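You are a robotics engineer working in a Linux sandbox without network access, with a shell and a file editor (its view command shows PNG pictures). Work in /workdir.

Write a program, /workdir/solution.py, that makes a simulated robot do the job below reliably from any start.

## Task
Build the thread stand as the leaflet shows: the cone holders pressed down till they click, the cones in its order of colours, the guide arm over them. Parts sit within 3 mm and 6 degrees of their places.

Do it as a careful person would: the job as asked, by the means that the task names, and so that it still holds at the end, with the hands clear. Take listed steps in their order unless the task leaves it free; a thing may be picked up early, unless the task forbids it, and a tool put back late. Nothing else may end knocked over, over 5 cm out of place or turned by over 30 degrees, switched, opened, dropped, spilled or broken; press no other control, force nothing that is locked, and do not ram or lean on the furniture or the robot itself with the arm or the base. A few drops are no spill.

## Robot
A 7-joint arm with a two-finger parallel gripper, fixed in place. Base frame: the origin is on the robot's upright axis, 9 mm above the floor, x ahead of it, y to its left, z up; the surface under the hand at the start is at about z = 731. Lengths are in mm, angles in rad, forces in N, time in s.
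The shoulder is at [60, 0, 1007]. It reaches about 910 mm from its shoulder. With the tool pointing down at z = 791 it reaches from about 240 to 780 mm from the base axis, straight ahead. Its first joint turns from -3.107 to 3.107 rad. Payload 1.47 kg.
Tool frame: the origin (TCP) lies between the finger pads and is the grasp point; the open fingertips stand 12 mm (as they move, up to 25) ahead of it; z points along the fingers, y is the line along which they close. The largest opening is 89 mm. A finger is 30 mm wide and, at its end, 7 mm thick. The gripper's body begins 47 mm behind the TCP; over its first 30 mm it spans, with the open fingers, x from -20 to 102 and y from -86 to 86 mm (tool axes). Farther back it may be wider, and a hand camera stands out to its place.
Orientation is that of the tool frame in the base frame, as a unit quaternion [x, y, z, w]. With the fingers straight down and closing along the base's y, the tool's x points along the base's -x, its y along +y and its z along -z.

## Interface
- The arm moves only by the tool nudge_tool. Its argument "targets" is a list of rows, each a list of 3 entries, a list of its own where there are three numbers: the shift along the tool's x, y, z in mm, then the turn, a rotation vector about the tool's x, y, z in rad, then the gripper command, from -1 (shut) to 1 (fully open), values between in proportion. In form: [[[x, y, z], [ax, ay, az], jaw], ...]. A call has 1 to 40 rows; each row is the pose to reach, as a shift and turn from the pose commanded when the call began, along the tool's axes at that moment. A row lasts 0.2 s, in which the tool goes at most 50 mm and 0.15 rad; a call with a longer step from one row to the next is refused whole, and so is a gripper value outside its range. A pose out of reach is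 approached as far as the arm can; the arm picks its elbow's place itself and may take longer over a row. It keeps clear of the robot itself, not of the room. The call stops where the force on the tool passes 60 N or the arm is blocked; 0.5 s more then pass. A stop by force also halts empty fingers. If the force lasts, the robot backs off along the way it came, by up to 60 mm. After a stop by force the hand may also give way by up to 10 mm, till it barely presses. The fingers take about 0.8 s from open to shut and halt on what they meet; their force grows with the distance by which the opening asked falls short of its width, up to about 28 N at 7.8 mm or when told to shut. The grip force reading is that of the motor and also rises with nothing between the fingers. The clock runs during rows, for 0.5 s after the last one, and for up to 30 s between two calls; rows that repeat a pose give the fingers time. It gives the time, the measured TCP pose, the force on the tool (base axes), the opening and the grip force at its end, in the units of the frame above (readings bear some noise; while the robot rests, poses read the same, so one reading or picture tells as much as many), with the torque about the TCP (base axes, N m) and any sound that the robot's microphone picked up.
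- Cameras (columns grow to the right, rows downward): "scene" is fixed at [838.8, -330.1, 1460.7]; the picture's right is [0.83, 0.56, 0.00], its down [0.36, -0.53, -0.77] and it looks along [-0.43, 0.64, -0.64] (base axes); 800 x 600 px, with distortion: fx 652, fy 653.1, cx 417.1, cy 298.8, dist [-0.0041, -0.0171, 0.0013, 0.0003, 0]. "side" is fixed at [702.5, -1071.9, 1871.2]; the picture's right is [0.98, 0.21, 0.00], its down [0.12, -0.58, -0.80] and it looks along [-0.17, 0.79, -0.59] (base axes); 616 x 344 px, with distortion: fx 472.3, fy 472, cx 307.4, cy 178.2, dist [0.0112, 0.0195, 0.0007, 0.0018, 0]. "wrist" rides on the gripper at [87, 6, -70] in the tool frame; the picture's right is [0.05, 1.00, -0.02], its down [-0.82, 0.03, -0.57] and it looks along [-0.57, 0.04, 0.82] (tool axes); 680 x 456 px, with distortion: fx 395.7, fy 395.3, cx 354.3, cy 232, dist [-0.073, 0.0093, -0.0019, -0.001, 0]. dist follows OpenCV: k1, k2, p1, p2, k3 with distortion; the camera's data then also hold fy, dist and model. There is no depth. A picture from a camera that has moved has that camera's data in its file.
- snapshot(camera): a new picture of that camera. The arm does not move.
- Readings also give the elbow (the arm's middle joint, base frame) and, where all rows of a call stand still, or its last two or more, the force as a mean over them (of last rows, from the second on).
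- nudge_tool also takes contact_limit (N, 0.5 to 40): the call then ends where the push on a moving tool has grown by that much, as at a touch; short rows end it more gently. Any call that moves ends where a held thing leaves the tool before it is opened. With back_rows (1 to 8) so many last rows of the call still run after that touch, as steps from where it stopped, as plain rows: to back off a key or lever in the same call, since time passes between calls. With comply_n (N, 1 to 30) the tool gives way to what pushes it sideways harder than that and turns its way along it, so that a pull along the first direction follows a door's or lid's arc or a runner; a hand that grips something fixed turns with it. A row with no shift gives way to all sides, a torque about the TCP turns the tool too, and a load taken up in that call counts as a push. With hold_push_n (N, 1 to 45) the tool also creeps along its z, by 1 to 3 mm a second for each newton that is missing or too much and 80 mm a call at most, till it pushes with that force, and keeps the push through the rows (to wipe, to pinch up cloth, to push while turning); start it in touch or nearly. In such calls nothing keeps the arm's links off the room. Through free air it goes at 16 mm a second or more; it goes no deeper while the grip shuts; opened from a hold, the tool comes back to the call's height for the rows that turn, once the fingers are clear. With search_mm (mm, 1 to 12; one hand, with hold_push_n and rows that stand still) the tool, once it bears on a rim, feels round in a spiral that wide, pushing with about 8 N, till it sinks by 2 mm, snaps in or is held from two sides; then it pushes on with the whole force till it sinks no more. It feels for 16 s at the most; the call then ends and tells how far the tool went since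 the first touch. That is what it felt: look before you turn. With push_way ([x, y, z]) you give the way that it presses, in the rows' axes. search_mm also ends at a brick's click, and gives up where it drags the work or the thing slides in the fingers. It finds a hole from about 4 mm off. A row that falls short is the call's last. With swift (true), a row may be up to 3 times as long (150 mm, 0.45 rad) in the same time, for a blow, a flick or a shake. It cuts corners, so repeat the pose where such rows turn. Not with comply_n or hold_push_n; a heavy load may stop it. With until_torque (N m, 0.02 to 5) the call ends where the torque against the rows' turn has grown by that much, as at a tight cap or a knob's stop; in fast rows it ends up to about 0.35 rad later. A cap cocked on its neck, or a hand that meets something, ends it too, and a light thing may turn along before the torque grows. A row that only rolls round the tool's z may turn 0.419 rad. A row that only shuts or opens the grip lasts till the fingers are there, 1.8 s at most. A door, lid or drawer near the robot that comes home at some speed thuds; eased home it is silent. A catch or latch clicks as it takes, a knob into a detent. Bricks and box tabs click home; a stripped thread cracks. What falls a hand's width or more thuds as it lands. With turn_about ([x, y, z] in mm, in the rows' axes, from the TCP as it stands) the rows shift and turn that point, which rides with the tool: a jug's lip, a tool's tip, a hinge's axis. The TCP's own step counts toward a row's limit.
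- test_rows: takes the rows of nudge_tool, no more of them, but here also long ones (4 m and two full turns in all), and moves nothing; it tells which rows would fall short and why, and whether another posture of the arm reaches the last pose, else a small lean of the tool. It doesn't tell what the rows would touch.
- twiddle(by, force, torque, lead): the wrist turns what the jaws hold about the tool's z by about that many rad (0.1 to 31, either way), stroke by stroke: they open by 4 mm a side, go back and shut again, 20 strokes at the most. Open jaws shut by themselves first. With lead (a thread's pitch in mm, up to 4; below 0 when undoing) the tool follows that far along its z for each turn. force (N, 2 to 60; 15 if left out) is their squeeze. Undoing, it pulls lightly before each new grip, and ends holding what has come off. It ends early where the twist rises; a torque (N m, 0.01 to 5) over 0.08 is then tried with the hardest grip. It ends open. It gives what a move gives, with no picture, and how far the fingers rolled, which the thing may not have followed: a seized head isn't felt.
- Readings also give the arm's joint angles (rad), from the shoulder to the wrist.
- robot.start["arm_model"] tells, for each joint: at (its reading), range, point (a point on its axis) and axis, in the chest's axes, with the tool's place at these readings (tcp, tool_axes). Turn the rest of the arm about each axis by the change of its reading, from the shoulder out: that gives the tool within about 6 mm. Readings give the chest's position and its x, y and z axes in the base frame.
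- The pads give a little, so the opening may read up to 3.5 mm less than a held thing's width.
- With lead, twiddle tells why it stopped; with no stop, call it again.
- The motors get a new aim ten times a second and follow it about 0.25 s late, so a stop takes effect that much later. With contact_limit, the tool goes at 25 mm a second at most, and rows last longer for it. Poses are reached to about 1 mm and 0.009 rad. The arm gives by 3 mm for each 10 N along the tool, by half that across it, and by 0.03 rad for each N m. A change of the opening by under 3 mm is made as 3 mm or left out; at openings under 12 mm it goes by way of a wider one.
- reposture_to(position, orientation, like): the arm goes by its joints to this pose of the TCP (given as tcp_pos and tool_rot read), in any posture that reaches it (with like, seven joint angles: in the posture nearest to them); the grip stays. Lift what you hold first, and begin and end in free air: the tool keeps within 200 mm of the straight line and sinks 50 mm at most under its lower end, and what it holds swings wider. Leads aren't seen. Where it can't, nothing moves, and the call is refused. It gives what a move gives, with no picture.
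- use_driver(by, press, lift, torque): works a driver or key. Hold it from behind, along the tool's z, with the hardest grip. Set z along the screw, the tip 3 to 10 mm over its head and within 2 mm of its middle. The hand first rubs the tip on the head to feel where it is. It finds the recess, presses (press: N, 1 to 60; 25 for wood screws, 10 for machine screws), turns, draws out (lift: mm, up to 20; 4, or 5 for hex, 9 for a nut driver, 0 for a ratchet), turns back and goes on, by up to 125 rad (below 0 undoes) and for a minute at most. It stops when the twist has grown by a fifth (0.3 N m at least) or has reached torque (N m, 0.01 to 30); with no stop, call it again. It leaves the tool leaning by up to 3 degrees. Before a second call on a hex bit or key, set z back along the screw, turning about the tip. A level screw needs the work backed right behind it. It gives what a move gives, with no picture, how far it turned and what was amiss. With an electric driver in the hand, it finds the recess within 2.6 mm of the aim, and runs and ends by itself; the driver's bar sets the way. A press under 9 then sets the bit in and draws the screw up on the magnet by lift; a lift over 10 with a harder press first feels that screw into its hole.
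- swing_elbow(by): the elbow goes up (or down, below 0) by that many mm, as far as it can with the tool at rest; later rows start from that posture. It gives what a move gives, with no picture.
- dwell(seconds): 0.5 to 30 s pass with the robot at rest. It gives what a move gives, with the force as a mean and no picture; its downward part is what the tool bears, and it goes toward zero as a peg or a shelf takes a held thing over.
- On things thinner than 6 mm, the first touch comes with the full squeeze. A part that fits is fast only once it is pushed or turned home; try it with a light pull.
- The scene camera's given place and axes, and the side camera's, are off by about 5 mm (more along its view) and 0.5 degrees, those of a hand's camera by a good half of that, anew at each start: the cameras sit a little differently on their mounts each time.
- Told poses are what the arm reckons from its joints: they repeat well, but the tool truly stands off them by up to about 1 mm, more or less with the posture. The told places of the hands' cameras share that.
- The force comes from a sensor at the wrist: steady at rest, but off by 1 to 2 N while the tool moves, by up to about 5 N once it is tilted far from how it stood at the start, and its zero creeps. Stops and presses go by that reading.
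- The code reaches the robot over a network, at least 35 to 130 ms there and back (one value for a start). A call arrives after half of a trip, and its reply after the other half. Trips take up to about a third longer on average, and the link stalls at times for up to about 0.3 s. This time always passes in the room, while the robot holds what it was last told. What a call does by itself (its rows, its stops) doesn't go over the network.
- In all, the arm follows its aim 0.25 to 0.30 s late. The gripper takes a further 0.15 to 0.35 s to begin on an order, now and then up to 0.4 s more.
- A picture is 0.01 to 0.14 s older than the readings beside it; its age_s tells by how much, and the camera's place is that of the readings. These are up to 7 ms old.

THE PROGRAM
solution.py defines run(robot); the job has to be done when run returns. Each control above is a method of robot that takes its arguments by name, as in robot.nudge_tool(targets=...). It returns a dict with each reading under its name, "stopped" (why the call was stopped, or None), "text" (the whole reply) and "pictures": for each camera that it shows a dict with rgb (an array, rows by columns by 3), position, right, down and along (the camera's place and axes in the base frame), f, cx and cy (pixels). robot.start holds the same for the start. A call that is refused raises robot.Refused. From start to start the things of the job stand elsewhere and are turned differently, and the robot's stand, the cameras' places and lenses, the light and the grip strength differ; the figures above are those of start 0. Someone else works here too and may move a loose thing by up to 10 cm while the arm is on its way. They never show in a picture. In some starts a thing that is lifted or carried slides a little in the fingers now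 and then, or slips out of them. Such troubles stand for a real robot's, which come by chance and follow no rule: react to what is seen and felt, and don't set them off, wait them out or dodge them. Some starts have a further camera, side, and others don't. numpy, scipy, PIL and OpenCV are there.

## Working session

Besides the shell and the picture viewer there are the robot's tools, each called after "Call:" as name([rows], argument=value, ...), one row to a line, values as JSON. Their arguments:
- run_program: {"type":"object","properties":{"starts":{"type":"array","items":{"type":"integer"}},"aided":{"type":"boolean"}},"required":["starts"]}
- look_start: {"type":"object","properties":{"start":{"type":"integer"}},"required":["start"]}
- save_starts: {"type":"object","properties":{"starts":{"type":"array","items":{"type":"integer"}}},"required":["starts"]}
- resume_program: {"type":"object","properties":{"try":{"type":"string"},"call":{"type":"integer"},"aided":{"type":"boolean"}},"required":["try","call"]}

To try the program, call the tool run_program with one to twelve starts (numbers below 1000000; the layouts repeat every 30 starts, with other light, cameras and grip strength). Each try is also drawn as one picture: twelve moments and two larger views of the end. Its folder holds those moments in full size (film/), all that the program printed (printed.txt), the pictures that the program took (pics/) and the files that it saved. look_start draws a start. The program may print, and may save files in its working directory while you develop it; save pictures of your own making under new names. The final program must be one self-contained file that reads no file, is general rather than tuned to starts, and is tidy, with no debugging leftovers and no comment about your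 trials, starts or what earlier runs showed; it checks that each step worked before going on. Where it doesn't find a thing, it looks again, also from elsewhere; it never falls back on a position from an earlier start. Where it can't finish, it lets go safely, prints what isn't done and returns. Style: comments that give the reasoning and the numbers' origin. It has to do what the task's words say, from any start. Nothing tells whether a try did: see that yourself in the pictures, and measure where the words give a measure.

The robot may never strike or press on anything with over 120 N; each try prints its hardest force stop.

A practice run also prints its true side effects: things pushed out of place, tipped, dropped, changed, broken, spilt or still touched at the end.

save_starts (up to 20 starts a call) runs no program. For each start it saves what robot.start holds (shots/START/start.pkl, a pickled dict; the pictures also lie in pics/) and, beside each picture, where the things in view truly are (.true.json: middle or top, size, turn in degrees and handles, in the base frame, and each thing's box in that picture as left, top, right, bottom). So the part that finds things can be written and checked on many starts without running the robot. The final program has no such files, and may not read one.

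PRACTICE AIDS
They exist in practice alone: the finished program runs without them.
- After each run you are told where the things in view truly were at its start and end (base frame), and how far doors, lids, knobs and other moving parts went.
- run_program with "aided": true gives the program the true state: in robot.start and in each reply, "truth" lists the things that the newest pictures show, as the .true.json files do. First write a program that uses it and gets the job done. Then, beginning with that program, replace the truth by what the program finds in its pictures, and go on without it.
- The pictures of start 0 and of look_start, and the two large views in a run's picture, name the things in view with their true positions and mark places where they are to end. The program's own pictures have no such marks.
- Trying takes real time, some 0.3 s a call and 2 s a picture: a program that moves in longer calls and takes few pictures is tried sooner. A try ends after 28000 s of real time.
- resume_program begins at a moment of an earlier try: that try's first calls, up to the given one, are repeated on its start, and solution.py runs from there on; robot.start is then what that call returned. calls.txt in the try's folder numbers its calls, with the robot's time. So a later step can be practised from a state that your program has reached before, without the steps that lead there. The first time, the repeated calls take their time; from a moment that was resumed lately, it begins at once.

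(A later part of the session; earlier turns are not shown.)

Call:
run_program(starts=[142,146,149,150,151,152,153,154,155,156])

```text
start 142: the program ran to its end; ended at 658 s after 303 calls; force stops 0; side effects: none; picture: runs/039_start142/film.png
truly, at the start (base frame, mm): spool dish middle [394.0, 453.0, 751.0], turned 34.0 degrees; spool cushion middle [426.0, 169.0, 750.0], turned 76.0 degrees; gold topstitch cone middle [304.0, -356.0, 799.0], turned -154.0 degrees; spool dish middle [303.0, 107.0, 751.0], turned 68.0 degrees; spool cushion middle [322.0, -124.0, 750.0], turned 80.0 degrees; rust topstitch cone middle [544.0, -387.0, 799.0], turned -7.0 degrees; spool dish middle [531.0, 176.0, 751.0], turned -61.0 degrees; spool cushion middle [344.0, 200.0, 750.0], turned -44.0 degrees; navy topstitch cone middle [336.0, -226.0, 799.0], turned -166.0 degrees; square mast middle [454.0, -285.0, 877.0], turned 87.0 degrees; thread guide arm middle [659.0, 345.0, 761.0], turned 137.0 degrees; cone holder middle [606.0, -28.0, 766.0], turned 9.0 degrees; cone holder middle [589.0, -216.0, 766.0], turned -41.0 degrees; cone holder middle [481.0, -415.0, 766.0], turned 123.0 degrees; thread stand base middle [471.0, -38.0, 792.0], turned -84.0 degrees; mast rest middle [454.0, -285.0, 763.0], turned -93.0 degrees
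truly, at the end (base frame, mm): spool dish middle [439.0, 48.0, 765.0], turned -101.0 degrees; spool cushion middle [440.0, 49.0, 768.0], turned -7.0 degrees; gold topstitch cone middle [440.0, 49.0, 827.0], turned 178.0 degrees; spool dish middle [459.0, -128.0, 765.0], turned -39.0 degrees; spool cushion middle [460.0, -129.0, 768.0], turned 36.0 degrees; rust topstitch cone middle [449.0, -39.0, 827.0], turned -52.0 degrees; spool dish middle [450.0, -40.0, 765.0], turned -169.0 degrees; spool cushion middle [449.0, -41.0, 768.0], turned -172.0 degrees; navy topstitch cone middle [459.0, -128.0, 827.0], turned 165.0 degrees; square mast middle [508.0, -33.0, 883.0], turned 6.0 degrees; thread guide arm middle [477.0, -37.0, 996.0], turned -84.0 degrees; cone holder middle [449.0, -40.0, 795.0], turned -151.0 degrees; cone holder middle [439.0, 49.0, 794.0], turned -61.0 degrees; cone holder middle [459.0, -129.0, 794.0], turned 163.0 degrees; thread stand base middle [471.0, -38.0, 792.0], turned -84.0 degrees; thread stand leaflet middle [749.0, -59.0, 878.0], turned -97.0 degrees
The thread stand is built.

start 146: the program ran to its end; ended at 602 s after 274 calls; force stops 0; side effects: none; picture: runs/039_start146/film.png
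truly, at the start (base frame, mm): spool dish middle [367.0, 201.0, 742.0], turned -129.0 degrees; spool cushion middle [405.0, 91.0, 742.0], turned -43.0 degrees; gold topstitch cone middle [628.0, -146.0, 791.0], turned 62.0 degrees; spool dish middle [319.0, 48.0, 742.0], turned 55.0 degrees; spool cushion middle [630.0, 46.0, 742.0], turned 93.0 degrees; rust topstitch cone middle [451.0, -385.0, 791.0], turned -144.0 degrees; spool dish middle [311.0, 263.0, 742.0], turned 124.0 degrees; spool cushion middle [333.0, -138.0, 742.0], turned 98.0 degrees; navy topstitch cone middle [405.0, -489.0, 791.0], turned 82.0 degrees; square mast middle [700.0, -260.0, 870.0], turned -12.0 degrees; thread guide arm middle [463.0, 328.0, 752.0], turned -119.0 degrees; cone holder middle [342.0, -306.0, 758.0], turned -166.0 degrees; cone holder middle [336.0, -406.0, 758.0], turned 82.0 degrees; cone holder middle [628.0, -416.0, 758.0], turned 128.0 degrees; thread stand base middle [486.0, -118.0, 784.0], turned -71.0 degrees; thread stand leaflet middle [792.0, 66.0, 869.0], turned -79.0 degrees
truly, at the end (base frame, mm): spool dish middle [465.0, -125.0, 756.0], turned 68.0 degrees; spool cushion middle [436.0, -40.0, 760.0], turned -132.0 degrees; gold topstitch cone middle [436.0, -40.0, 819.0], turned 5.0 degrees; spool dish middle [436.0, -39.0, 756.0], turned -26.0 degrees; spool cushion middle [495.0, -210.0, 760.0], turned 58.0 degrees; rust topstitch cone middle [465.0, -125.0, 819.0], turned -172.0 degrees; spool dish middle [495.0, -210.0, 756.0], turned 9.0 degrees; spool cushion middle [465.0, -125.0, 760.0], turned 114.0 degrees; navy topstitch cone middle [494.0, -209.0, 819.0], turned 66.0 degrees; square mast middle [522.0, -105.0, 876.0], turned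 -71.0 degrees; thread guide arm middle [491.0, -116.0, 990.0], turned -71.0 degrees; cone holder middle [465.0, -125.0, 786.0], turned 176.0 degrees; cone holder middle [495.0, -210.0, 786.0], turned 86.0 degrees; cone holder middle [435.0, -40.0, 786.0], turned 85.0 degrees; thread stand base middle [486.0, -118.0, 784.0], turned -71.0 degrees; thread stand leaflet middle [792.0, 66.0, 869.0], turned -79.0 degrees
The thread stand is built.

start 149: the program ran to its end; ended at 933 s after 427 calls; force stops 0; side effects: none; picture: runs/039_start149/film.png
truly, at the start (base frame, mm): spool dish middle [202.0, 397.0, 741.0], turned -70.0 degrees; spool cushion middle [245.0, 532.0, 740.0], turned 109.0 degrees; gold topstitch cone middle [795.0, 294.0, 790.0], turned 61.0 degrees; spool dish middle [370.0, 218.0, 741.0], turned -114.0 degrees; spool cushion middle [85.0, 479.0, 740.0], turned -155.0 degrees; rust topstitch cone middle [544.0, 112.0, 790.0], turned -3.0 degrees; spool dish middle [150.0, 605.0, 741.0], turned 126.0 degrees; spool cushion middle [-19.0, 567.0, 740.0], turned -19.0 degrees; navy topstitch cone middle [457.0, 110.0, 790.0], turned -113.0 degrees; square mast middle [670.0, 358.0, 871.0], turned -39.0 degrees; thread guide arm middle [193.0, 707.0, 751.0], turned -49.0 degrees; cone holder middle [316.0, 310.0, 757.0], turned 30.0 degrees; cone holder middle [542.0, 210.0, 757.0], turned 155.0 degrees; cone holder middle [781.0, 126.0, 757.0], turned 151.0 degrees; thread stand base middle [419.0, 377.0, 783.0], turned -48.0 degrees
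truly, at the end (base frame, mm): spool dish middle [342.0, 431.0, 755.0], turned 170.0 degrees; spool cushion middle [403.0, 361.0, 758.0], turned -96.0 degrees; gold topstitch cone middle [342.0, 432.0, 819.0], turned -9.0 degrees; spool dish middle [463.0, 293.0, 755.0], turned 130.0 degrees; spool cushion middle [463.0, 294.0, 758.0], turned -82.0 degrees; rust topstitch cone middle [402.0, 363.0, 819.0], turned -65.0 degrees; spool dish middle [402.0, 362.0, 755.0], turned 25.0 degrees; spool cushion middle [342.0, 430.0, 758.0], turned 173.0 degrees; navy topstitch cone middle [463.0, 294.0, 819.0], turned -178.0 degrees; square mast middle [448.0, 402.0, 877.0], turned 132.0 degrees; thread guide arm middle [423.0, 380.0, 992.0], turned -48.0 degrees; cone holder middle [342.0, 430.0, 785.0], turned -114.0 degrees; cone holder middle [403.0, 362.0, 785.0], turned 38.0 degrees; cone holder middle [463.0, 293.0, 785.0], turned 93.0 degrees; thread stand base middle [419.0, 377.0, 783.0], turned -48.0 degrees; thread stand leaflet middle [493.0, 694.0, 868.0], turned -35.0 degrees
cushion: the picture doesn't show it in its place
cushion: it slipped out of the fingers
cushion: the picture doesn't show the cushion as it was thought to lie
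cushion: it slipped out of the fingers
cushion: the picture doesn't show it in its place
mast: it slipped out of the fingers
The thread stand is built.

start 150: the program ran to its end; ended at 610 s after 272 calls; force stops 0; side effects: none; picture: runs/039_start150/film.png
truly, at the start (base frame, mm): spool dish middle [473.0, 527.0, 736.0], turned -144.0 degrees; spool cushion middle [199.0, 503.0, 736.0], turned 98.0 degrees; gold topstitch cone middle [612.0, 0.0, 782.0], turned -6.0 degrees; spool dish middle [56.0, 492.0, 736.0], turned 73.0 degrees; spool cushion middle [255.0, 342.0, 736.0], turned 5.0 degrees; rust topstitch cone middle [643.0, 99.0, 782.0], turned 33.0 degrees; spool dish middle [157.0, 696.0, 736.0], turned 38.0 degrees; spool cushion middle [108.0, 604.0, 736.0], turned -18.0 degrees; navy topstitch cone middle [506.0, 121.0, 782.0], turned -57.0 degrees; square mast middle [636.0, 260.0, 857.0], turned 145.0 degrees; thread guide arm middle [343.0, 610.0, 746.0], turned -9.0 degrees; cone holder middle [748.0, 114.0, 751.0], turned 134.0 degrees; cone holder middle [304.0, 267.0, 751.0], turned 125.0 degrees; cone holder middle [586.0, 167.0, 751.0], turned -73.0 degrees; thread stand base middle [457.0, 381.0, 775.0], turned -24.0 degrees
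truly, at the end (base frame, mm): spool dish middle [526.0, 327.0, 749.0], turned 115.0 degrees; spool cushion middle [449.0, 362.0, 752.0], turned 12.0 degrees; gold topstitch cone middle [370.0, 397.0, 808.0], turned -30.0 degrees; spool dish middle [448.0, 362.0, 749.0], turned -37.0 degrees; spool cushion middle [527.0, 327.0, 752.0], turned -86.0 degrees; rust topstitch cone middle [448.0, 362.0, 808.0], turned -2.0 degrees; spool dish middle [370.0, 397.0, 749.0], turned -68.0 degrees; spool cushion middle [371.0, 397.0, 752.0], turned -125.0 degrees; navy topstitch cone middle [526.0, 328.0, 808.0], turned -83.0 degrees; square mast middle [472.0, 415.0, 863.0], turned 66.0 degrees; thread guide arm middle [460.0, 388.0, 970.0], turned -24.0 degrees; cone holder middle [371.0, 397.0, 777.0], turned 96.0 degrees; cone holder middle [449.0, 362.0, 777.0], turned 53.0 degrees; cone holder middle [527.0, 328.0, 777.0], turned -74.0 degrees; thread stand base middle [457.0, 381.0, 775.0], turned -24.0 degrees; thread stand leaflet middle [667.0, 612.0, 863.0], turned -39.0 degrees
The thread stand is built.

start 151: the program ran to its end; ended at 626 s after 275 calls; force stops 0; side effects: none; picture: runs/039_start151/film.png
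truly, at the start (base frame, mm): spool dish middle [112.0, 655.0, 739.0], turned -89.0 degrees; spool cushion middle [193.0, 445.0, 739.0], turned -21.0 degrees; gold topstitch cone middle [750.0, 58.0, 786.0], turned 7.0 degrees; spool dish middle [177.0, 611.0, 739.0], turned 136.0 degrees; spool cushion middle [136.0, 524.0, 739.0], turned 107.0 degrees; rust topstitch cone middle [324.0, 176.0, 786.0], turned 49.0 degrees; spool dish middle [4.0, 556.0, 739.0], turned 76.0 degrees; spool cushion middle [259.0, 262.0, 739.0], turned 126.0 degrees; navy topstitch cone middle [480.0, 136.0, 786.0], turned 173.0 degrees; square mast middle [670.0, 251.0, 864.0], turned -171.0 degrees; thread guide arm middle [275.0, 614.0, 749.0], turned -71.0 degrees; cone holder middle [560.0, 60.0, 754.0], turned 174.0 degrees; cone holder middle [473.0, 21.0, 754.0], turned -137.0 degrees; cone holder middle [365.0, 123.0, 754.0], turned -81.0 degrees; thread stand base middle [410.0, 358.0, 780.0], turned -48.0 degrees
truly, at the end (base frame, mm): spool dish middle [394.0, 343.0, 753.0], turned 106.0 degrees; spool cushion middle [394.0, 344.0, 756.0], turned -130.0 degrees; gold topstitch cone middle [335.0, 410.0, 814.0], turned -45.0 degrees; spool dish middle [453.0, 279.0, 753.0], turned 54.0 degrees; spool cushion middle [335.0, 408.0, 756.0], turned -22.0 degrees; rust topstitch cone middle [394.0, 345.0, 814.0], turned -33.0 degrees; spool dish middle [335.0, 409.0, 753.0], turned -68.0 degrees; spool cushion middle [454.0, 278.0, 756.0], turned -13.0 degrees; navy topstitch cone middle [454.0, 280.0, 814.0], turned 108.0 degrees; square mast middle [437.0, 383.0, 870.0], turned 132.0 degrees; thread guide arm middle [413.0, 361.0, 980.0], turned -48.0 degrees; cone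 holder middle [394.0, 344.0, 782.0], turned 120.0 degrees; cone holder middle [334.0, 409.0, 782.0], turned 171.0 degrees; cone holder middle [453.0, 279.0, 782.0], turned -91.0 degrees; thread stand base middle [410.0, 358.0, 780.0], turned -48.0 degrees; thread stand leaflet middle [553.0, 599.0, 866.0], turned -43.0 degrees
The thread stand is built.

start 152: the program ran to its end; ended at 612 s after 276 calls; force stops 0; side effects: none; picture: runs/039_start152/film.png
truly, at the start (base frame, mm): spool dish middle [246.0, 326.0, 751.0], turned -97.0 degrees; spool cushion middle [79.0, 426.0, 751.0], turned -120.0 degrees; gold topstitch cone middle [789.0, 146.0, 799.0], turned -66.0 degrees; spool dish middle [314.0, 260.0, 751.0], turned -45.0 degrees; spool cushion middle [318.0, 460.0, 751.0], turned 39.0 degrees; rust topstitch cone middle [380.0, 149.0, 799.0], turned -56.0 degrees; spool dish middle [195.0, 431.0, 751.0], turned 6.0 degrees; spool cushion middle [162.0, 537.0, 751.0], turned -156.0 degrees; navy topstitch cone middle [549.0, 369.0, 799.0], turned 9.0 degrees; square mast middle [667.0, 151.0, 875.0], turned 28.0 degrees; thread guide arm middle [340.0, 601.0, 761.0], turned -64.0 degrees; cone holder middle [488.0, 46.0, 767.0], turned 73.0 degrees; cone holder middle [529.0, 107.0, 767.0], turned -82.0 degrees; cone holder middle [405.0, 87.0, 767.0], turned -49.0 degrees
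truly, at the end (base frame, mm): spool dish middle [442.0, 275.0, 765.0], turned 107.0 degrees; spool cushion middle [405.0, 354.0, 768.0], turned 86.0 degrees; gold topstitch cone middle [406.0, 355.0, 826.0], turned 173.0 degrees; spool dish middle [478.0, 195.0, 765.0], turned 174.0 degrees; spool cushion middle [442.0, 275.0, 768.0], turned -63.0 degrees; rust topstitch cone middle [442.0, 274.0, 826.0], turned -146.0 degrees; spool dish middle [406.0, 354.0, 765.0], turned -132.0 degrees; spool cushion middle [477.0, 195.0, 768.0], turned 54.0 degrees; navy topstitch cone middle [478.0, 194.0, 826.0], turned -94.0 degrees; square mast middle [494.0, 299.0, 881.0], turned -65.0 degrees; thread guide arm middle [466.0, 285.0, 991.0], turned -65.0 degrees; cone holder middle [442.0, 274.0, 794.0], turned 2.0 degrees; cone holder middle [405.0, 354.0, 794.0], turned -161.0 degrees; cone holder middle [478.0, 195.0, 794.0], turned -68.0 degrees; thread stand base middle [461.0, 283.0, 792.0], turned -65.0 degrees; thread stand leaflet middle [645.0, 584.0, 879.0], turned -44.0 degrees
The thread stand is built.

start 153: the program ran to its end; ended at 601 s after 267 calls; force stops 0; side effects: none; picture: runs/039_start153/film.png
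truly, at the start (base frame, mm): spool dish middle [610.0, 30.0, 754.0], turned -49.0 degrees; spool cushion middle [595.0, 172.0, 754.0], turned -22.0 degrees; gold topstitch cone middle [607.0, -131.0, 806.0], turned 126.0 degrees; spool dish middle [524.0, 475.0, 754.0], turned 67.0 degrees; spool cushion middle [462.0, 212.0, 754.0], turned 31.0 degrees; rust topstitch cone middle [351.0, -291.0, 806.0], turned -179.0 degrees; spool dish middle [471.0, 352.0, 754.0], turned -66.0 degrees; spool cushion middle [343.0, 128.0, 754.0], turned -92.0 degrees; navy topstitch cone middle [324.0, -33.0, 806.0], turned 171.0 degrees; square mast middle [574.0, -237.0, 889.0], turned -170.0 degrees; thread guide arm middle [693.0, 413.0, 765.0], turned -114.0 degrees; cone holder middle [555.0, -357.0, 771.0], turned 170.0 degrees; cone holder middle [285.0, -146.0, 771.0], turned 119.0 degrees; cone holder middle [378.0, -227.0, 771.0], turned 91.0 degrees
truly, at the end (base frame, mm): spool dish middle [455.0, 102.0, 769.0], turned -146.0 degrees; spool cushion middle [456.0, 101.0, 773.0], turned -144.0 degrees; gold topstitch cone middle [456.0, 101.0, 835.0], turned 46.0 degrees; spool dish middle [450.0, 7.0, 769.0], turned -73.0 degrees; spool cushion middle [443.0, -89.0, 773.0], turned -145.0 degrees; rust topstitch cone middle [450.0, 7.0, 835.0], turned 132.0 degrees; spool dish middle [443.0, -87.0, 769.0], turned 165.0 degrees; spool cushion middle [450.0, 7.0, 773.0], turned 148.0 degrees; navy topstitch cone middle [444.0, -87.0, 835.0], turned 99.0 degrees; square mast middle [512.0, 3.0, 895.0], turned 86.0 degrees; thread guide arm middle [478.0, 5.0, 1014.0], turned -94.0 degrees; cone holder middle [455.0, 101.0, 800.0], turned 111.0 degrees; cone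 holder middle [449.0, 7.0, 800.0], turned 59.0 degrees; cone holder middle [443.0, -88.0, 800.0], turned -42.0 degrees; thread stand base middle [472.0, 5.0, 798.0], turned -94.0 degrees; thread stand leaflet middle [813.0, 52.0, 881.0], turned -99.0 degrees
The thread stand is built.

start 154: the program ran to its end; ended at 618 s after 288 calls; force stops 0; side effects: none; picture: runs/039_start154/film.png
truly, at the start (base frame, mm): spool dish middle [638.0, -138.0, 741.0], turned 15.0 degrees; spool cushion middle [516.0, 283.0, 740.0], turned -161.0 degrees; gold topstitch cone middle [311.0, -529.0, 786.0], turned 2.0 degrees; spool dish middle [349.0, 136.0, 741.0], turned 60.0 degrees; spool cushion middle [603.0, -19.0, 740.0], turned 179.0 degrees; rust topstitch cone middle [315.0, -109.0, 786.0], turned -102.0 degrees; spool dish middle [623.0, 323.0, 741.0], turned 65.0 degrees; spool cushion middle [340.0, 255.0, 740.0], turned -139.0 degrees; navy topstitch cone middle [461.0, -457.0, 786.0], turned 74.0 degrees; square mast middle [602.0, -366.0, 860.0], turned -115.0 degrees; thread guide arm middle [543.0, 130.0, 750.0], turned -61.0 degrees; cone holder middle [344.0, -288.0, 755.0], turned -94.0 degrees; cone holder middle [346.0, -628.0, 755.0], turned -90.0 degrees; cone holder middle [471.0, -646.0, 755.0], turned 59.0 degrees; thread stand base middle [471.0, -147.0, 779.0], turned -78.0 degrees; mast rest middle [602.0, -366.0, 752.0], turned -115.0 degrees
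truly, at the end (base frame, mm): spool dish middle [468.0, -233.0, 754.0], turned -22.0 degrees; spool cushion middle [434.0, -69.0, 757.0], turned 97.0 degrees; gold topstitch cone middle [434.0, -69.0, 812.0], turned -12.0 degrees; spool dish middle [451.0, -151.0, 754.0], turned -45.0 degrees; spool cushion middle [469.0, -233.0, 757.0], turned 97.0 degrees; rust topstitch cone middle [452.0, -152.0, 812.0], turned -157.0 degrees; spool dish middle [434.0, -69.0, 754.0], turned -43.0 degrees; spool cushion middle [451.0, -151.0, 757.0], turned 99.0 degrees; navy topstitch cone middle [470.0, -234.0, 812.0], turned 45.0 degrees; square mast middle [506.0, -140.0, 865.0], turned -168.0 degrees; thread guide arm middle [476.0, -146.0, 971.0], turned -78.0 degrees; cone holder middle [434.0, -69.0, 781.0], turned -127.0 degrees; cone holder middle [451.0, -151.0, 782.0], turned -102.0 degrees; cone holder middle [468.0, -234.0, 781.0], turned 39.0 degrees; thread stand base middle [471.0, -147.0, 779.0], turned -78.0 degrees; thread stand leaflet middle [803.0, -54.0, 868.0], turned -91.0 degrees
dish: the picture shows that something near it has moved
guide arm: no picture shows it
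The thread stand is built.

start 155: the program ran to its end; ended at 608 s after 272 calls; force stops 0; side effects: none; picture: runs/039_start155/film.png
truly, at the start (base frame, mm): spool dish middle [343.0, 76.0, 745.0], turned -10.0 degrees; spool cushion middle [344.0, 281.0, 745.0], turned 11.0 degrees; gold topstitch cone middle [439.0, -572.0, 792.0], turned 173.0 degrees; spool dish middle [534.0, 160.0, 745.0], turned -110.0 degrees; spool cushion middle [510.0, 430.0, 745.0], turned -53.0 degrees; rust topstitch cone middle [296.0, -572.0, 792.0], turned -8.0 degrees; spool dish middle [355.0, -62.0, 745.0], turned -95.0 degrees; spool cushion middle [432.0, 115.0, 745.0], turned -16.0 degrees; navy topstitch cone middle [632.0, -159.0, 792.0], turned 118.0 degrees; square mast middle [537.0, -344.0, 868.0], turned 108.0 degrees; thread guide arm middle [622.0, 170.0, 755.0], turned 83.0 degrees; cone holder middle [329.0, -324.0, 760.0], turned 12.0 degrees; cone holder middle [618.0, -419.0, 760.0], turned -58.0 degrees; cone holder middle [502.0, -432.0, 760.0], turned 123.0 degrees; thread stand base middle [519.0, -90.0, 785.0], turned -95.0 degrees
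truly, at the end (base frame, mm): spool dish middle [505.0, -2.0, 759.0], turned -121.0 degrees; spool cushion middle [491.0, -175.0, 762.0], turned -139.0 degrees; gold topstitch cone middle [505.0, -1.0, 819.0], turned 134.0 degrees; spool dish middle [498.0, -88.0, 759.0], turned 138.0 degrees; spool cushion middle [497.0, -89.0, 762.0], turned 169.0 degrees; rust topstitch cone middle [498.0, -88.0, 819.0], turned -35.0 degrees; spool dish middle [490.0, -174.0, 759.0], turned -176.0 degrees; spool cushion middle [506.0, -2.0, 762.0], turned -110.0 degrees; navy topstitch cone middle [490.0, -174.0, 819.0], turned 39.0 degrees; square mast middle [555.0, -93.0, 874.0], turned 85.0 degrees; thread guide arm middle [524.0, -90.0, 983.0], turned -95.0 degrees; cone holder middle [505.0, -2.0, 788.0], turned -27.0 degrees; cone holder middle [490.0, -174.0, 788.0], turned 166.0 degrees; cone holder middle [498.0, -88.0, 787.0], turned 63.0 degrees; thread stand base middle [519.0, -90.0, 785.0], turned -95.0 degrees; thread stand leaflet middle [846.0, -7.0, 873.0], turned -89.0 degrees
The thread stand is built.

start 156: the program ran to its end; ended at 653 s after 292 calls; force stops 0; side effects: none; picture: runs/039_start156/film.png
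truly, at the start (base frame, mm): spool dish middle [599.0, 192.0, 744.0], turned 78.0 degrees; spool cushion middle [458.0, 397.0, 743.0], turned 49.0 degrees; gold topstitch cone middle [359.0, -62.0, 793.0], turned -130.0 degrees; spool dish middle [364.0, 300.0, 744.0], turned 29.0 degrees; spool cushion middle [261.0, 424.0, 743.0], turned 68.0 degrees; rust topstitch cone middle [390.0, -200.0, 793.0], turned 164.0 degrees; spool dish middle [350.0, 497.0, 744.0], turned -178.0 degrees; spool cushion middle [291.0, 184.0, 743.0], turned -19.0 degrees; navy topstitch cone middle [389.0, -278.0, 793.0], turned 13.0 degrees; square mast middle [499.0, -164.0, 874.0], turned -169.0 degrees; thread guide arm middle [552.0, 411.0, 754.0], turned -92.0 degrees; cone holder middle [598.0, 18.0, 759.0], turned 19.0 degrees; cone holder middle [648.0, -168.0, 759.0], turned 164.0 degrees; cone holder middle [375.0, -403.0, 759.0], turned -159.0 degrees; mast rest middle [522.0, -154.0, 756.0], turned -85.0 degrees; thread stand base middle [480.0, 63.0, 786.0], turned -86.0 degrees
truly, at the end (base frame, mm): spool dish middle [458.0, 62.0, 758.0], turned -56.0 degrees; spool cushion middle [464.0, -29.0, 761.0], turned -54.0 degrees; gold topstitch cone middle [451.0, 153.0, 821.0], turned 157.0 degrees; spool dish middle [451.0, 154.0, 758.0], turned -100.0 degrees; spool cushion middle [458.0, 61.0, 761.0], turned -89.0 degrees; rust topstitch cone middle [458.0, 61.0, 821.0], turned 125.0 degrees; spool dish middle [464.0, -31.0, 758.0], turned 60.0 degrees; spool cushion middle [451.0, 154.0, 761.0], turned -152.0 degrees; navy topstitch cone middle [464.0, -30.0, 821.0], turned -33.0 degrees; square mast middle [518.0, 66.0, 880.0], turned 94.0 degrees; thread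 guide arm middle [485.0, 63.0, 995.0], turned -86.0 degrees; cone holder middle [451.0, 153.0, 788.0], turned -64.0 degrees; cone holder middle [464.0, -30.0, 788.0], turned 79.0 degrees; cone holder middle [458.0, 62.0, 788.0], turned 162.0 degrees; thread stand base middle [480.0, 63.0, 786.0], turned -86.0 degrees; thread stand leaflet middle [784.0, 118.0, 871.0], turned -86.0 degrees
dish: the picture doesn't show the dish as it was thought to lie
The thread stand is built.
```

```bash
cd /workdir; grep -nE "PRINT|=====|ANEW|FEEL|TIP|RIM|PLACED cushion|HELD|left the tool|SIGHT cushion" runs/039_start149/log.txt | sed -n '/cushion -1/,/holder -1/p' | sed 's/  */ /g' | cut -c1-150; echo; grep -nE "PRINT|ANEW|share|anew" runs/039_start154/log.txt | sed 's/  */ /g'| cut -c1-130 | head -30
```

```text
141:===== cushion -1
145:SIGHT cushion [ 84.93 479.67 736.3 ] [-0.32 0.99 0. ] yaw 0.0 tilt 0.0 sup 0.927 col 0.999
151:SIGHT cushion [ 85.2 480.41 736.3 ] [0.27 0.74 0. ] yaw 0.0 tilt 0.0 sup 0.605 col 0.991
158:HELD [ 0.84 -0.01 25.08] [0.57 0.01 0.18] [ 0.07 -0.19 0. ] 0.842 0.827
162:FEEL 0.396 [-0.2 0.4 0.4]
167:TIP [ 0.09 0.55 -0.3 ]
172:HELD [ 0.84 0.39 25.37] [-0.13 -0.41 0.29] [0.15 1.49 0. ] 0.2 0.2
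179:PLACED cushion [ 0.17 -0.08 3.6 ] 0.121 0.348 0.351
180:PRINT cushion: the picture doesn't show it in its place
189:PLACED cushion [ 0.18 0.12 -6.61] 0.245 0.306 0.196
210:ANEW cushion (array([328.56, 423.22, 778.72]), 1.5692239582244945)
215:SIGHT cushion [332.91 425.9 778.81] [ 0.1 -0.08 0.09] yaw -57.001 tilt 1.565 sup 0.629 col None
222:SIGHT cushion [333.25 425.88 778.96] [ 0.34 -0.02 0.15] yaw -56.879 tilt 1.567 sup 0.846 col None
226: 262.0 glide<travel<rise<untwist<face [ 318.5 417.6 1034. ] F [-0.5 0.6 0. ] op 0.0 20.2 q3 0.3/-1.4 1298 {'heard': 'thud'} stopped in row 11: the
227:PRINT cushion: it slipped out of the fingers
236:PLACED cushion [-0.01 0.03 -1.52] 0.096 0.437 0.0
252:ANEW cushion (array([230.71, 359.79, 741.36]), 0.0)
256:SIGHT cushion [-19.64 568.09 736.3 ] [-0.17 0.84 0. ] yaw 0.0 tilt 0.0 sup 0.921 col 0.999
262:SIGHT cushion [-19.55 568.09 736.3 ] [0.09 0. 0. ] yaw 0.0 tilt 0.0 sup 0.001 col 0.0
263:PRINT cushion: the picture doesn't show the cushion as it was thought to lie
281:ANEW cushion (array([-38.82, 630.27, 741.36]), 0.0)
285:SIGHT cushion [-38.72 630.73 736.3 ] [0.11 0.47 0. ] yaw 0.0 tilt 0.0 sup 0.931 col 0.998
291:SIGHT cushion [-38.8 631.34 736.3 ] [-0.09 0.61 0. ] yaw 0.0 tilt 0.0 sup 0.669 col 0.991
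295: 317.2 glide<travel<line_up<thread<in [ 57.1 613.1 837.7] F [-0.2 0.6 0. ] op 6.9 2.0 q3 0.1/-0.1 1216 stopped in row 9: the held thing left the t
296:PRINT cushion: it slipped out of the fingers
314:ANEW cushion (array([ 10.09, 623.64, 741.36]), 0.0)
318:SIGHT cushion [ 9.67 623.98 736.3 ] [-0.42 0.34 0. ] yaw 0.0 tilt 0.0 sup 0.917 col 0.998
324:SIGHT cushion [ 10.07 624.65 736.3 ] [0.4 0.67 0. ] yaw 0.0 tilt 0.0 sup 0.629 col 0.986
330:HELD [ 1.42 -0.04 24.8 ] [ 0.62 0.04 -0.21] [-0.02 0.09 -0. ] 0.811 0.775
334:FEEL 0.674 [0. 0.4 0.6]
341:TIP [0.29 0.39 0.2 ]
346:HELD [ 0.87 0.38 22.66] [-1.07 -0.42 -2.11] [0.01 6.06 0. ] 0.795 0.336
353:PLACED cushion [-0.24 -0.47 -0.62] 0.324 0.886 0.964
354:===== cushion 0
358:SIGHT cushion [245.18 532.93 736.3 ] [0.27 0.73 0. ] yaw 0.0 tilt 0.0 sup 0.914 col 0.999
364:SIGHT cushion [245.7 533.59 736.3 ] [0.52 0.65 0. ] yaw 0.0 tilt 0.0 sup 0.648 col 0.992
370:HELD [ 0.62 0.15 24.7 ] [ 0.03 -0.18 0.19] [ 0.32 -0.13 -0. ] 0.691 0.691
374:FEEL 0.083 [-0.2 0.8 0.3]
379:TIP [ 0.39 -0.26 0. ]
384:HELD [ 0.64 0.42 23.99] [ 0.04 -0.27 -0.7 ] [ 0.01 -0.38 0. ] 0.296 0.296
391:PLACED cushion [ 0.19 -0.01 -6. ] 0.239 0.437 0.387
392:PRINT cushion: the picture doesn't show it in its place
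401:PLACED cushion [0.03 0.13 2. ] 0.055 0.366 0.219
424:ANEW cushion (array([393.02, 352.27, 780.15]), 1.4065485769615242)
428:SIGHT cushion [397.04 355.91 779.28] [ 0.67 -0.07 -0.04] yaw -42.272 tilt 1.41 sup 0.931 col None
434:SIGHT cushion [397.07 355.96 779.17] [ 0.03 0.05 -0.11] yaw -42.302 tilt 1.412 sup 0.879 col None
441:HELD [-8.91 0.06 27.19] [-0.11 -0.06 1.04] [-0.06 1.33 0.03] 0.896 0.896
445:FEEL -0.37 [-0.1 0.8 0.6]
452:TIP [-0.43 0.41 -0.3 ]
457:HELD [-22.91 -0.37 27.18] [-12.72 0.37 -7.1 ] [ 0.74 7.74 -0.36] 0.667 0.287
464:PLACED cushion [ 0.02 -0.04 -1.19] 0.061 0.894 0.982
465:===== cushion 1
470:SIGHT cushion [230.49 359.84 736.3 ] [-0.22 0.05 0. ] yaw 0.0 tilt 0.0 sup 0.918 col 0.999
476:SIGHT cushion [230.68 360.36 736.3 ] [0.18 0.52 0. ] yaw 0.0 tilt 0.0 sup 0.618 col 0.99
482:HELD [ 0.88 0.32 25.11] [ 0. -0.34 0.2 ] [ 0.2 0.01 -0. ] 0.589 0.589
486:FEEL 0.37 [-0.9 0.2 0.8]
491:TIP [ 0.22 -0.07 -0.5 ]
496:HELD [ 0.89 0.22 24.95] [ 0.04 0.1 -0.15] [ 0.06 -0.38 0. ] 0.248 0.248
503:PLACED cushion [ 0.26 0.19 -0.56] 0.128 0.917 0.962
504:===== holder -1

117: share guide [0.1365250143153574]
118:PRINT dish: the picture shows that something near it has moved
130:ANEW guide None
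503:PRINT guide arm: no picture shows it
523: anew fit_level 0.786 [544.63 129.07 751.96] 0.0 0.774 True
524: anew fit_level 0.757 [547.56 127.14 744.51] 2.752 0.516 True
525: anew fit_level 0.506 [544.61 129.14 751.96] 0.0 0.778 True
526: anew fit_level 0.502 [544.62 129.13 751.96] 0.0 0.778 True
527: anew fit_level 0.501 [544.62 129.14 751.96] 0.0 0.778 True
528: anew fit_level 0.498 [546.42 128.72 744.51] 2.752 0.527 True
529: anew fit_level 0.497 [546.4 128.77 744.51] 2.752 0.528 True
530: anew fit_level 0.497 [546.39 128.79 744.51] 2.752 0.527 True
531:ANEW guide (array([544.62, 129.13, 751.96]), 0.0)
536: share guide [0.5676423388020919]
563:PRINT The thread stand is built.
```

```bash
cd /workdir; sed -n '153,178p;366,390p' runs/039_start149/log.txt | sed 's/  */ /g; s/<[a-z_<]* \[/ [/' | cut -c1-130; sed -n 114,116p runs/039_start154/log.txt | cut -c1-80; ls e*.py; head -c 1500 e9.py
```

```text
GRIP 51.765 28.4 24.4
ROUTE 139 90
 183.8 glide [341.6 431.3 878.5] F [-0.4 0.1 -0.2] op 28.0 24.3 q3 -0.7/0.3 1272 
 185.0 raise_elbow [341.9 431.3 878.6] F [-0.2 0.1 0.1] op 28.0 24.4 q3 -0.3/0.1 1276 {'out of reach, approached as far as the arm
 VIEW 25 line_up<thread<insert<mount
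HELD [ 0.84 -0.01 25.08] [0.57 0.01 0.18] [ 0.07 -0.19 0. ] 0.842 0.827
BASE [-0.7 0.14 0. ] -0.134 0.803
 187.2 glide [348.1 424.6 862.4] F [0. 0.2 0. ] op 28.0 24.1 q3 -0.3/0.1 1274 
 190.1 lower [348. 424.8 857.2] F [-0.2 0.4 0.4] op 28.0 24.7 q3 -0.3/0.1 1273 stopped in row 12: the force on the tool changed by
FEEL 0.396 [-0.2 0.4 0.4]
 191.7 glide [347.9 424.7 861.2] F [-0.1 0.3 -0.6] op 28.0 24.9 q3 -0.3/0.1 1274 
 193.3 glide [341.3 431.7 861.2] F [-0.1 0.2 -0.2] op 28.0 24.8 q3 -0.3/0.1 1273 
 194.3 settle [341.2 431.7 861.2] F [-0.1 0.4 -0.4] op 28.0 24.8 q3 -0.3/0.1 1274 
 195.7 lower [341.3 432.4 856.9] F [-0.2 0.4 0.3] op 28.0 24.9 q3 -0.3/0.1 1273 
TIP [ 0.09 0.55 -0.3 ]
 197.3 lower [341.2 432. 852.1] F [ 0.1 0.4 -0.4] op 46.3 0.1 q3 -0.3/0.1 1271 
 198.9 lower [340.9 431.9 847. ] F [ 0. 0.4 -0.2] op 46.3 0.1 q3 -0.3/0.1 1271 
 200.8 lower [340.9 432.1 841.2] F [-0.1 0.3 -0.1] op 46.3 0.2 q3 -0.3/0.1 1269 
 VIEW 26 ease_on<thread<insert<mount
HELD [ 0.84 0.39 25.37] [-0.13 -0.41 0.29] [0.15 1.49 0. ] 0.2 0.2
 203.9 lower [341.5 431.9 789. ] F [-0.3 0.3 -0.4] op 46.3 0.3 q3 -0.3/0.1 1253 
OVER SEAT [0.29 0.05 8.67] 9
 205.5 grip [341.3 431.9 788.6] F [ 0. 0.4 -0.4] op 63.1 0.0 q3 -0.3/0.2 1253 
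 207.7 glide [340.9 432. 896. ] F [-0.2 0.3 -0.3] op 63.1 0.2 q3 -0.3/0.1 1280 
 VIEW 27 look_at_seat<is_seated<mount
BASE [-0.14 0.1 0. ] -0.016 0.677
GRIP 51.87 28.0 25.1
ROUTE 139 90
 393.7 glide [401.3 362.5 877.4] F [0.1 0.6 0. ] op 27.6 25.3 q3 -0.6/0.2 1281 
 VIEW 55 line_up<thread<insert<mount
HELD [ 0.62 0.15 24.7 ] [ 0.03 -0.18 0.19] [ 0.32 -0.13 -0. ] 0.691 0.691
BASE [0.35 0.1 0. ] 0.211 0.728
 395.9 glide [409.3 355.6 862. ] F [-0.3 0.7 0. ] op 27.6 25.0 q3 -0.6/0.2 1277 
 398.6 lower [409.8 356.1 856.5] F [-0.2 0.8 0.3] op 27.6 24.9 q3 -0.5/0.2 1276 stopped in row 11: the force on the tool changed b
FEEL 0.083 [-0.2 0.8 0.3]
 400.2 glide [409.4 355.9 861. ] F [-0.2 0.7 0. ] op 27.6 25.2 q3 -0.5/0.2 1277 
 401.8 glide [402.7 363.1 859.8] F [0.1 0.8 0.2] op 27.6 25.3 q3 -0.5/0.2 1278 
 402.8 settle [402.7 363.1 859.9] F [-0.1 0.7 0.2] op 27.6 24.7 q3 -0.5/0.2 1278 
 404.2 lower [402.9 363. 856.5] F [-0.4 0.5 0. ] op 27.6 25.5 q3 -0.5/0.2 1277 
TIP [ 0.39 -0.26 0. ]
 405.8 lower [402.7 363.1 851.7] F [-0.3 0.6 0. ] op 46.8 0.1 q3 -0.5/0.2 1275 
 407.4 lower [402.9 363.1 846.3] F [-0.1 0.7 0.1] op 46.8 0.0 q3 -0.5/0.2 1274 
 409.2 lower [402.6 362.9 840. ] F [-0.1 0.7 0.1] op 46.8 0.1 q3 -0.5/0.2 1273 
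 VIEW 56 ease_on<thread<insert<mount
HELD [ 0.64 0.42 23.99] [ 0.04 -0.27 -0.7 ] [ 0.01 -0.38 0. ] 0.296 0.296
 411.8 lower [402.2 362.9 803.5] F [-0.2 0.6 0. ] op 46.8 0.0 q3 -0.5/0.3 1262 
OVER SEAT [-0.31 -0.36 23.87] 24
 413.6 grip [402.2 362.9 803.5] F [-0.2 0.7 0.1] op 64.0 0.0 q3 -0.5/0.3 1262 
 415.8 glide [402.1 363.3 896. ] F [-0.5 0.7 0. ] op 64.0 0.0 q3 -0.5/0.1 1284 
 VIEW 57 look_at_seat<is_seated<mount
BASE [-0.22 -0.24 0. ] -0.221 0.678
    139.4 glide<travel<pick<mount [ 640.2 -137.9  897.6] F [ 0.   0.1 -0.3] op 8
  VIEW 19 pick<mount
SIGHT dish [ 639.2  -138.71  737.6 ] [-0.45 -0.64  0.  ] yaw 0.0 tilt 0.0 sup 0.
e10.py
e2.py
e3.py
e4.py
e5.py
e5b.py
e6.py
e6v.py
e7.py
e8.py
e9.py
e_tmp.py
ease.py
ed.py
NTRIAL=27; VARS='ABL'
def run(robot):
    job=Job(robot); job.survey(); arm,scene,plan=job.arm,job.scene,job.plan
    job.mount('holder',0)
    def truth(near):
        r=robot.snapshot(camera='wrist'); T=r['truth']; T=T['things'] if isinstance(T,dict) else T
        return min([t for t in T if 'cushion' in t['name']],key=lambda t:norm(np.array(t['centre'])-near),default=None)
    state={'var':'A'}
    fol=arm.follow
    def follow(poses,**k):
        try: return fol(poses,**k)
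        except Lost:
            if arm.reply['grasp_force']>0.6 and arm.opening>10 and not k:
                LOG('SPUR',arm.reply['grasp_force'])
                i=np.argmin([apart(p,arm.tool) for p in poses]); return follow(arm.path(poses[i+1:],30)[1:]+poses[-1:]*2)
            raise
    arm.follow=follow
    def shut_on(part):
        arm.grip(grip_width(part)-9 if state['var']=='L' else 0); state['f']=arm.reply['grasp_force']; state['t']=arm.reply['time_s']
    job.shut_on=shut_on
    n=0; pin=scene.seat('cushion',0).p; spot=None
    for _ in range(2*NTRIAL):
      if n>=NTRIAL: break
      stage='pick'
      try:
        var=state['var']=VARS[n%len(VARS)]
        if not scene.of_kind('cushion'): job.update(job.views_of(scene.base.pose.p),arm.tool.p)
        part,goals,direct=job.choose('cushion',0)
        if not direct: scene.loose.remove(part); continue
        job.pick(part,goals); n+=1; stage='carry'
        z0=scene.held.pose.p.copy()
        tool,drop=job.line_up(0); tip=tool.shifted(scene.
```

```bash
cd /workdir; tail -c +1500 e9.py; echo ------; grep -n "var" e8.py e7.py | cut -c1-210 | head -30; grep -h "TRIAL\|RESULT" runs/0{26,27,28,29,30,31}_*/log.txt | awk '{print $1,$2,$3}' | sort | uniq -c | sort -k3 | head -30
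```

```text
.stroke('cushion')*UP); pin=scene.seat('cushion',0).p
        w=grip_width(scene.held); info=['f%.1f'%state['f']]
        note=lambda:info.append('%.1f:%.0f/%.0f'%(arm.tool.p[2]-tip.p[2],arm.opening,arm.reply['grasp_force']))
        def down(d,lim,pace=1.0):
            with contextlib.suppress(Lost): arm.lower(tip.shifted(-d*UP),lim,pace)
            note()
        if var=='L':
            c=truth(arm.tool.p); info+=['creep%.1f'%(arm.tool(z0)[2]+4.8*scene.base.scale-c['centre'][2]),'t%s'%c.get('tilt')]
            arm.glide([tip.shifted(12*UP),tip.shifted(5*UP)]); down(12,4,1.5)
        else:
            tip=tip.shifted(job.feel_depth(tip))
            if var=='A': down(0,4); arm.set_opening(w-5); down(5,12); down(10,12)
            else:
                down(8,2.5,0.7)
                with contextlib.suppress(Lost): arm.grip(w-5)
                note(); down(12,12)
        arm.grip(w+15); scene.held=None; stage='after'
        c=truth(pin+50*UP); ok=c is not None and norm((np.array(c['centre'])-pin)[:2])<4 and c['centre'][2]<scene.floor+85
        LOG('TRIAL',var,int(ok),c and int(c['centre'][2]-scene.floor),c and c.get('tilt') or 0,*info)
        if c is not None and c['centre'][2]>scene.floor+60:
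            part=Body('cushion',Pose([*pin[:2],scene.floor+67.9*scene.base.scale+1]),scene.base.scale)
            t=plan.grasp_pose(part,bearing(tip.R[:,0]),0); t=t.shifted((c['centre'][2]-5-part.pose.p[2])*UP*(not ok)-3*UP)
            arm.glide([t]); arm.grip(w-9); scene.held=plan.in_hand(part,arm.tool)
            with contextlib.suppress(Lost): arm.follow(arm.line(arm.aim,t.shifted(35*UP),12))
            arm.grip(0)
            if arm.opening<10: raise Lost('relift')
            if spot is None: spot=plan.free_spots(part)[0]
            g=plan.grasp_pose(part.moved(Pose(spot)),arm.azimuth(spot),0)
            job.travel(g.shifted(8*UP),60); arm.lower(g,3); job.let_go(60)
            c=truth(spot)
            if c and not c.get('tilt'): scene.loose.append(part.moved(Pose([*c['centre'][:2],scene.floor])))
            else: LOG('OOPS set down',c and c.get('tilt'))
        else: arm.shift(40*UP); arm.set_opening(89)
      except Trouble as e:
        LOG('OOPS',stage,var,e)
        if stage=='carry': LOG('TRIAL',var,0,'carry',state['f'],arm.reply['time_s']-state['t'],str(e)[:20])
        if scene.held and arm.reply['grasp_force']>0.6 and arm.opening>10:
            with contextlib.suppress(Trouble): job.put_aside()
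        scene.held=None; arm.grip(89); arm.shift(60*UP)
------
e8.py:19:        var=VARS[n%len(VARS)]; n+=1; w=grip_width(scene.held); info=[]
e8.py:24:        VARIANT(var,arm,tip,w,down,note)
e8.py:27:        LOG('TRIAL',var,int(ok),'%.1f %.1f'%tuple(off[:2]),c and int(c['centre'][2]-scene.floor),c and c.get('tilt') or 0,*info)
e8.py:41:def VARIANT(var,arm,tip,w,down,note):
e8.py:42:    if var=='A':
e8.py:44:    if var=='B':
e8.py:48:    if var=='C':
e8.py:53:    if var=='D':
      6 TRIAL A 0
     49 TRIAL A 1
      3 TRIAL B 0
     47 TRIAL B 1
      3 TRIAL C 0
     17 TRIAL C 1
      1 TRIAL D 0
     17 TRIAL D 1
      7 TRIAL L 0
     21 TRIAL L 1
```

```bash
cd /workdir; cat e8.py; grep -h "TRIAL" runs/0{29,30}_*/log.txt | sed 's/  */ /g' | sort -k2,3 | awk '$3==0 || ++n[$2]<=5' | cut -c1-130
```

```text
def run(robot):
    job=Job(robot); job.survey(); arm,scene,plan=job.arm,job.scene,job.plan
    job.mount('holder',0)
    rng=np.random.default_rng(int(job.middle[0]*100)%1000)
    def truth(near):
        r=robot.snapshot(camera='wrist'); T=r['truth']; T=T['things'] if isinstance(T,dict) else T
        return min([t for t in T if 'cushion' in t['name']],key=lambda t:norm(np.array(t['centre'])-near),default=None)
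    n=0
    for _ in range(2*NTRIAL):
      if n>=NTRIAL: break
      try:
        if not scene.held:
            if scene.lacking('cushion'): job.update(job.views_of(scene.base.pose.p),arm.tool.p)
            part,goals,direct=job.choose('cushion',0); job.pick(part,goals)
            if not direct: job.set_down(goals); continue
        tool,drop=job.line_up(0); tip=tool.shifted(scene.stroke('cushion')*UP); pin=scene.seat('cushion',0).p
        tip=tip.shifted(job.feel_depth(tip))
        off=rng.uniform(-OFF,OFF,3)*[1,1,0]; tip=tip.shifted(tip.R@off); arm.settle(tip.shifted(4*UP))
        var=VARS[n%len(VARS)]; n+=1; w=grip_width(scene.held); info=[]
        note=lambda:info.append('%.1f:%.0f/%.0f'%(arm.tool.p[2]-tip.p[2],arm.opening,arm.reply['grasp_force']))
        def down(d,lim,pace=1.0):
            with contextlib.suppress(Lost): arm.lower(tip.shifted(-d*UP),lim,pace)
            note()
        VARIANT(var,arm,tip,w,down,note)
        arm.grip(w+15); scene.held=None
        c=truth(pin+50*UP); ok=c is not None and norm((np.array(c['centre'])-pin)[:2])<4 and c['centre'][2]<scene.floor+85
        LOG('TRIAL',var,int(ok),'%.1f %.1f'%tuple(off[:2]),c and int(c['centre'][2]-scene.floor),c and c.get('tilt') or 0,*info)
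        if c is not None and c['centre'][2]>scene.floor+60:
            part=Body('cushion',Pose([*pin[:2],scene.floor+67.9*scene.base.scale+1]),scene.base.scale)
            t=plan.grasp_pose(part,bearing(tip.R[:,0]),0); t=t.shifted((c['centre'][2]-5-part.pose.p[2])*UP*(not ok)-2*UP)
            arm.glide([t]); arm.grip(w-9); scene.held=plan.in_hand(part,arm.tool)
            with contextlib.suppress(Lost): arm.follow(arm.line(arm.aim,t.shifted(30*UP),15))
            arm.grip(0)
            if arm.opening<10: raise Lost('relift')
        else: arm.shift(40*UP); arm.set_opening(89)
      except Trouble as e:
        LOG('OOPS',e)
        if scene.held and arm.reply['grasp_force']>5 and arm.opening>10:
            with contextlib.suppress(Trouble): job.put_aside()
        scene.held=None; arm.grip(89); arm.shift(60*UP)
def VARIANT(var,arm,tip,w,down,note):
    if var=='A':
        down(0,4); arm.set_opening(w-5); down(5,12); down(10,12)
    if var=='B':
        down(8,2.5,0.7)
        with contextlib.suppress(Lost): arm.grip(w-5)
        note(); down(12,12)
    if var=='C':
        down(8,2.5,0.7)
        rows=[[[0,0,0],[0,0,0],2*o/89-1] for o in np.arange(w-3,arm.opening-7,-3.1)[::-1] for _ in range(2)]
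        arm.read(arm.robot.nudge_tool(targets=rows)); arm.set_opening(w-3); note()
        down(12,12)
    if var=='D':
        down(8,2.5,0.7); arm.grip(w+8); note()
NTRIAL=48; VARS='ABCD'; OFF=1.5
TRIAL A 0 1.3 1.2 95 90 -0.2:28/27 -5.3:47/0 -10.2:47/0
TRIAL A 0 carry 25.1 7.3 the picture doesn't 
TRIAL A 0 carry 25.2 5.7 it slipped out of th
TRIAL A 1 -0.4 0.7 75 0 0.1:30/23 -5.0:48/0 -9.7:48/0
TRIAL A 1 -0.7 0.2 67 0 -0.3:30/24 -5.2:48/0 -10.2:48/0
TRIAL A 1 -0.7 0.4 69 0 0.4:24/27 -4.4:43/0 -9.3:43/0
TRIAL A 1 -0.7 0.6 71 0 -0.8:24/27 -5.3:44/0 -9.8:44/0
TRIAL A 1 -0.8 0.7 67 0 0.2:23/27 -4.2:45/4 -10.3:44/1
TRIAL B 0 1.0 -0.2 None 0 0.2:0/23 0.1:45/0 -12.7:45/0
TRIAL B 0 carry 24.8 7.3 the picture doesn't 
TRIAL B 1 -0.3 -1.1 68 0 -0.4:30/24 -0.4:48/0 -11.7:48/0
TRIAL B 1 -0.3 0.0 75 0 -1.5:30/24 -1.5:48/0 -11.5:48/0
TRIAL B 1 -0.4 -0.1 70 1 -1.2:29/25 -1.1:48/0 -11.6:48/0
TRIAL B 1 -0.5 -1.0 72 1 -1.4:30/24 -1.5:48/0 -8.4:48/0
TRIAL B 1 -1.0 0.1 70 0 0.1:25/26 0.1:45/0 -11.3:45/0
TRIAL C 0 -0.2 0.9 95 90 0.1:30/25 0.0:50/0 -12.4:50/0
TRIAL C 0 0.5 -0.6 88 90 -0.6:23/27 -0.6:46/0 -12.1:46/0
TRIAL C 1 -0.0 -0.5 67 0 -1.4:30/23 -1.1:50/0 -12.6:50/0
TRIAL C 1 -0.0 0.1 67 1 0.1:29/25 0.2:50/0 -12.5:50/0
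TRIAL C 1 -0.3 -0.3 74 0 -0.1:30/25 -0.2:50/0 -12.3:50/0
TRIAL C 1 -0.4 1.4 65 0 0.0:23/26 0.1:46/0 -10.6:46/1
TRIAL C 1 -0.7 -0.2 65 180 0.1:24/26 0.1:47/0 -11.8:47/0
TRIAL D 0 0.4 -0.7 None 0 0.2:25/27 0.2:58/0
TRIAL D 1 -0.2 1.4 67 0 -1.3:28/25 -1.2:61/0
TRIAL D 1 -0.3 -0.4 67 0 -1.9:29/25 -1.9:62/0
TRIAL D 1 -0.4 -0.2 74 1 0.1:30/24 0.1:61/0
TRIAL D 1 -0.8 1.4 67 180 -0.8:24/26 -0.7:58/0
TRIAL D 1 -0.9 -1.1 72 1 -0.2:30/24 -0.1:61/0
TRIAL L 0 carry 0.1 7.7 it slipped out of th
TRIAL L 0 carry 1.8 4.9 it slipped out of th
TRIAL L 0 carry 11.5 2.7 it slipped out of th
TRIAL L 0 carry 2.2 5.0 it slipped out of th
TRIAL L 0 carry 4.3 2.8 it slipped out of th
TRIAL L 0 carry 5.2 2.4 it slipped out of th
TRIAL L 0 carry 6.9 7.3 the picture doesn't 
TRIAL L 1 67 1 f1.7 creep1.3 t0 -6.0:41/2
TRIAL L 1 68 0 f3.1 creep7.3 t2 -5.7:40/0
TRIAL L 1 69 0 f0.9 creep0.4 t0 -5.0:41/1
TRIAL L 1 70 0 f1.7 creep3.5 t1 -4.9:42/2
TRIAL L 1 74 0 f2.5 creep0.3 t0 -8.8:45/1
```

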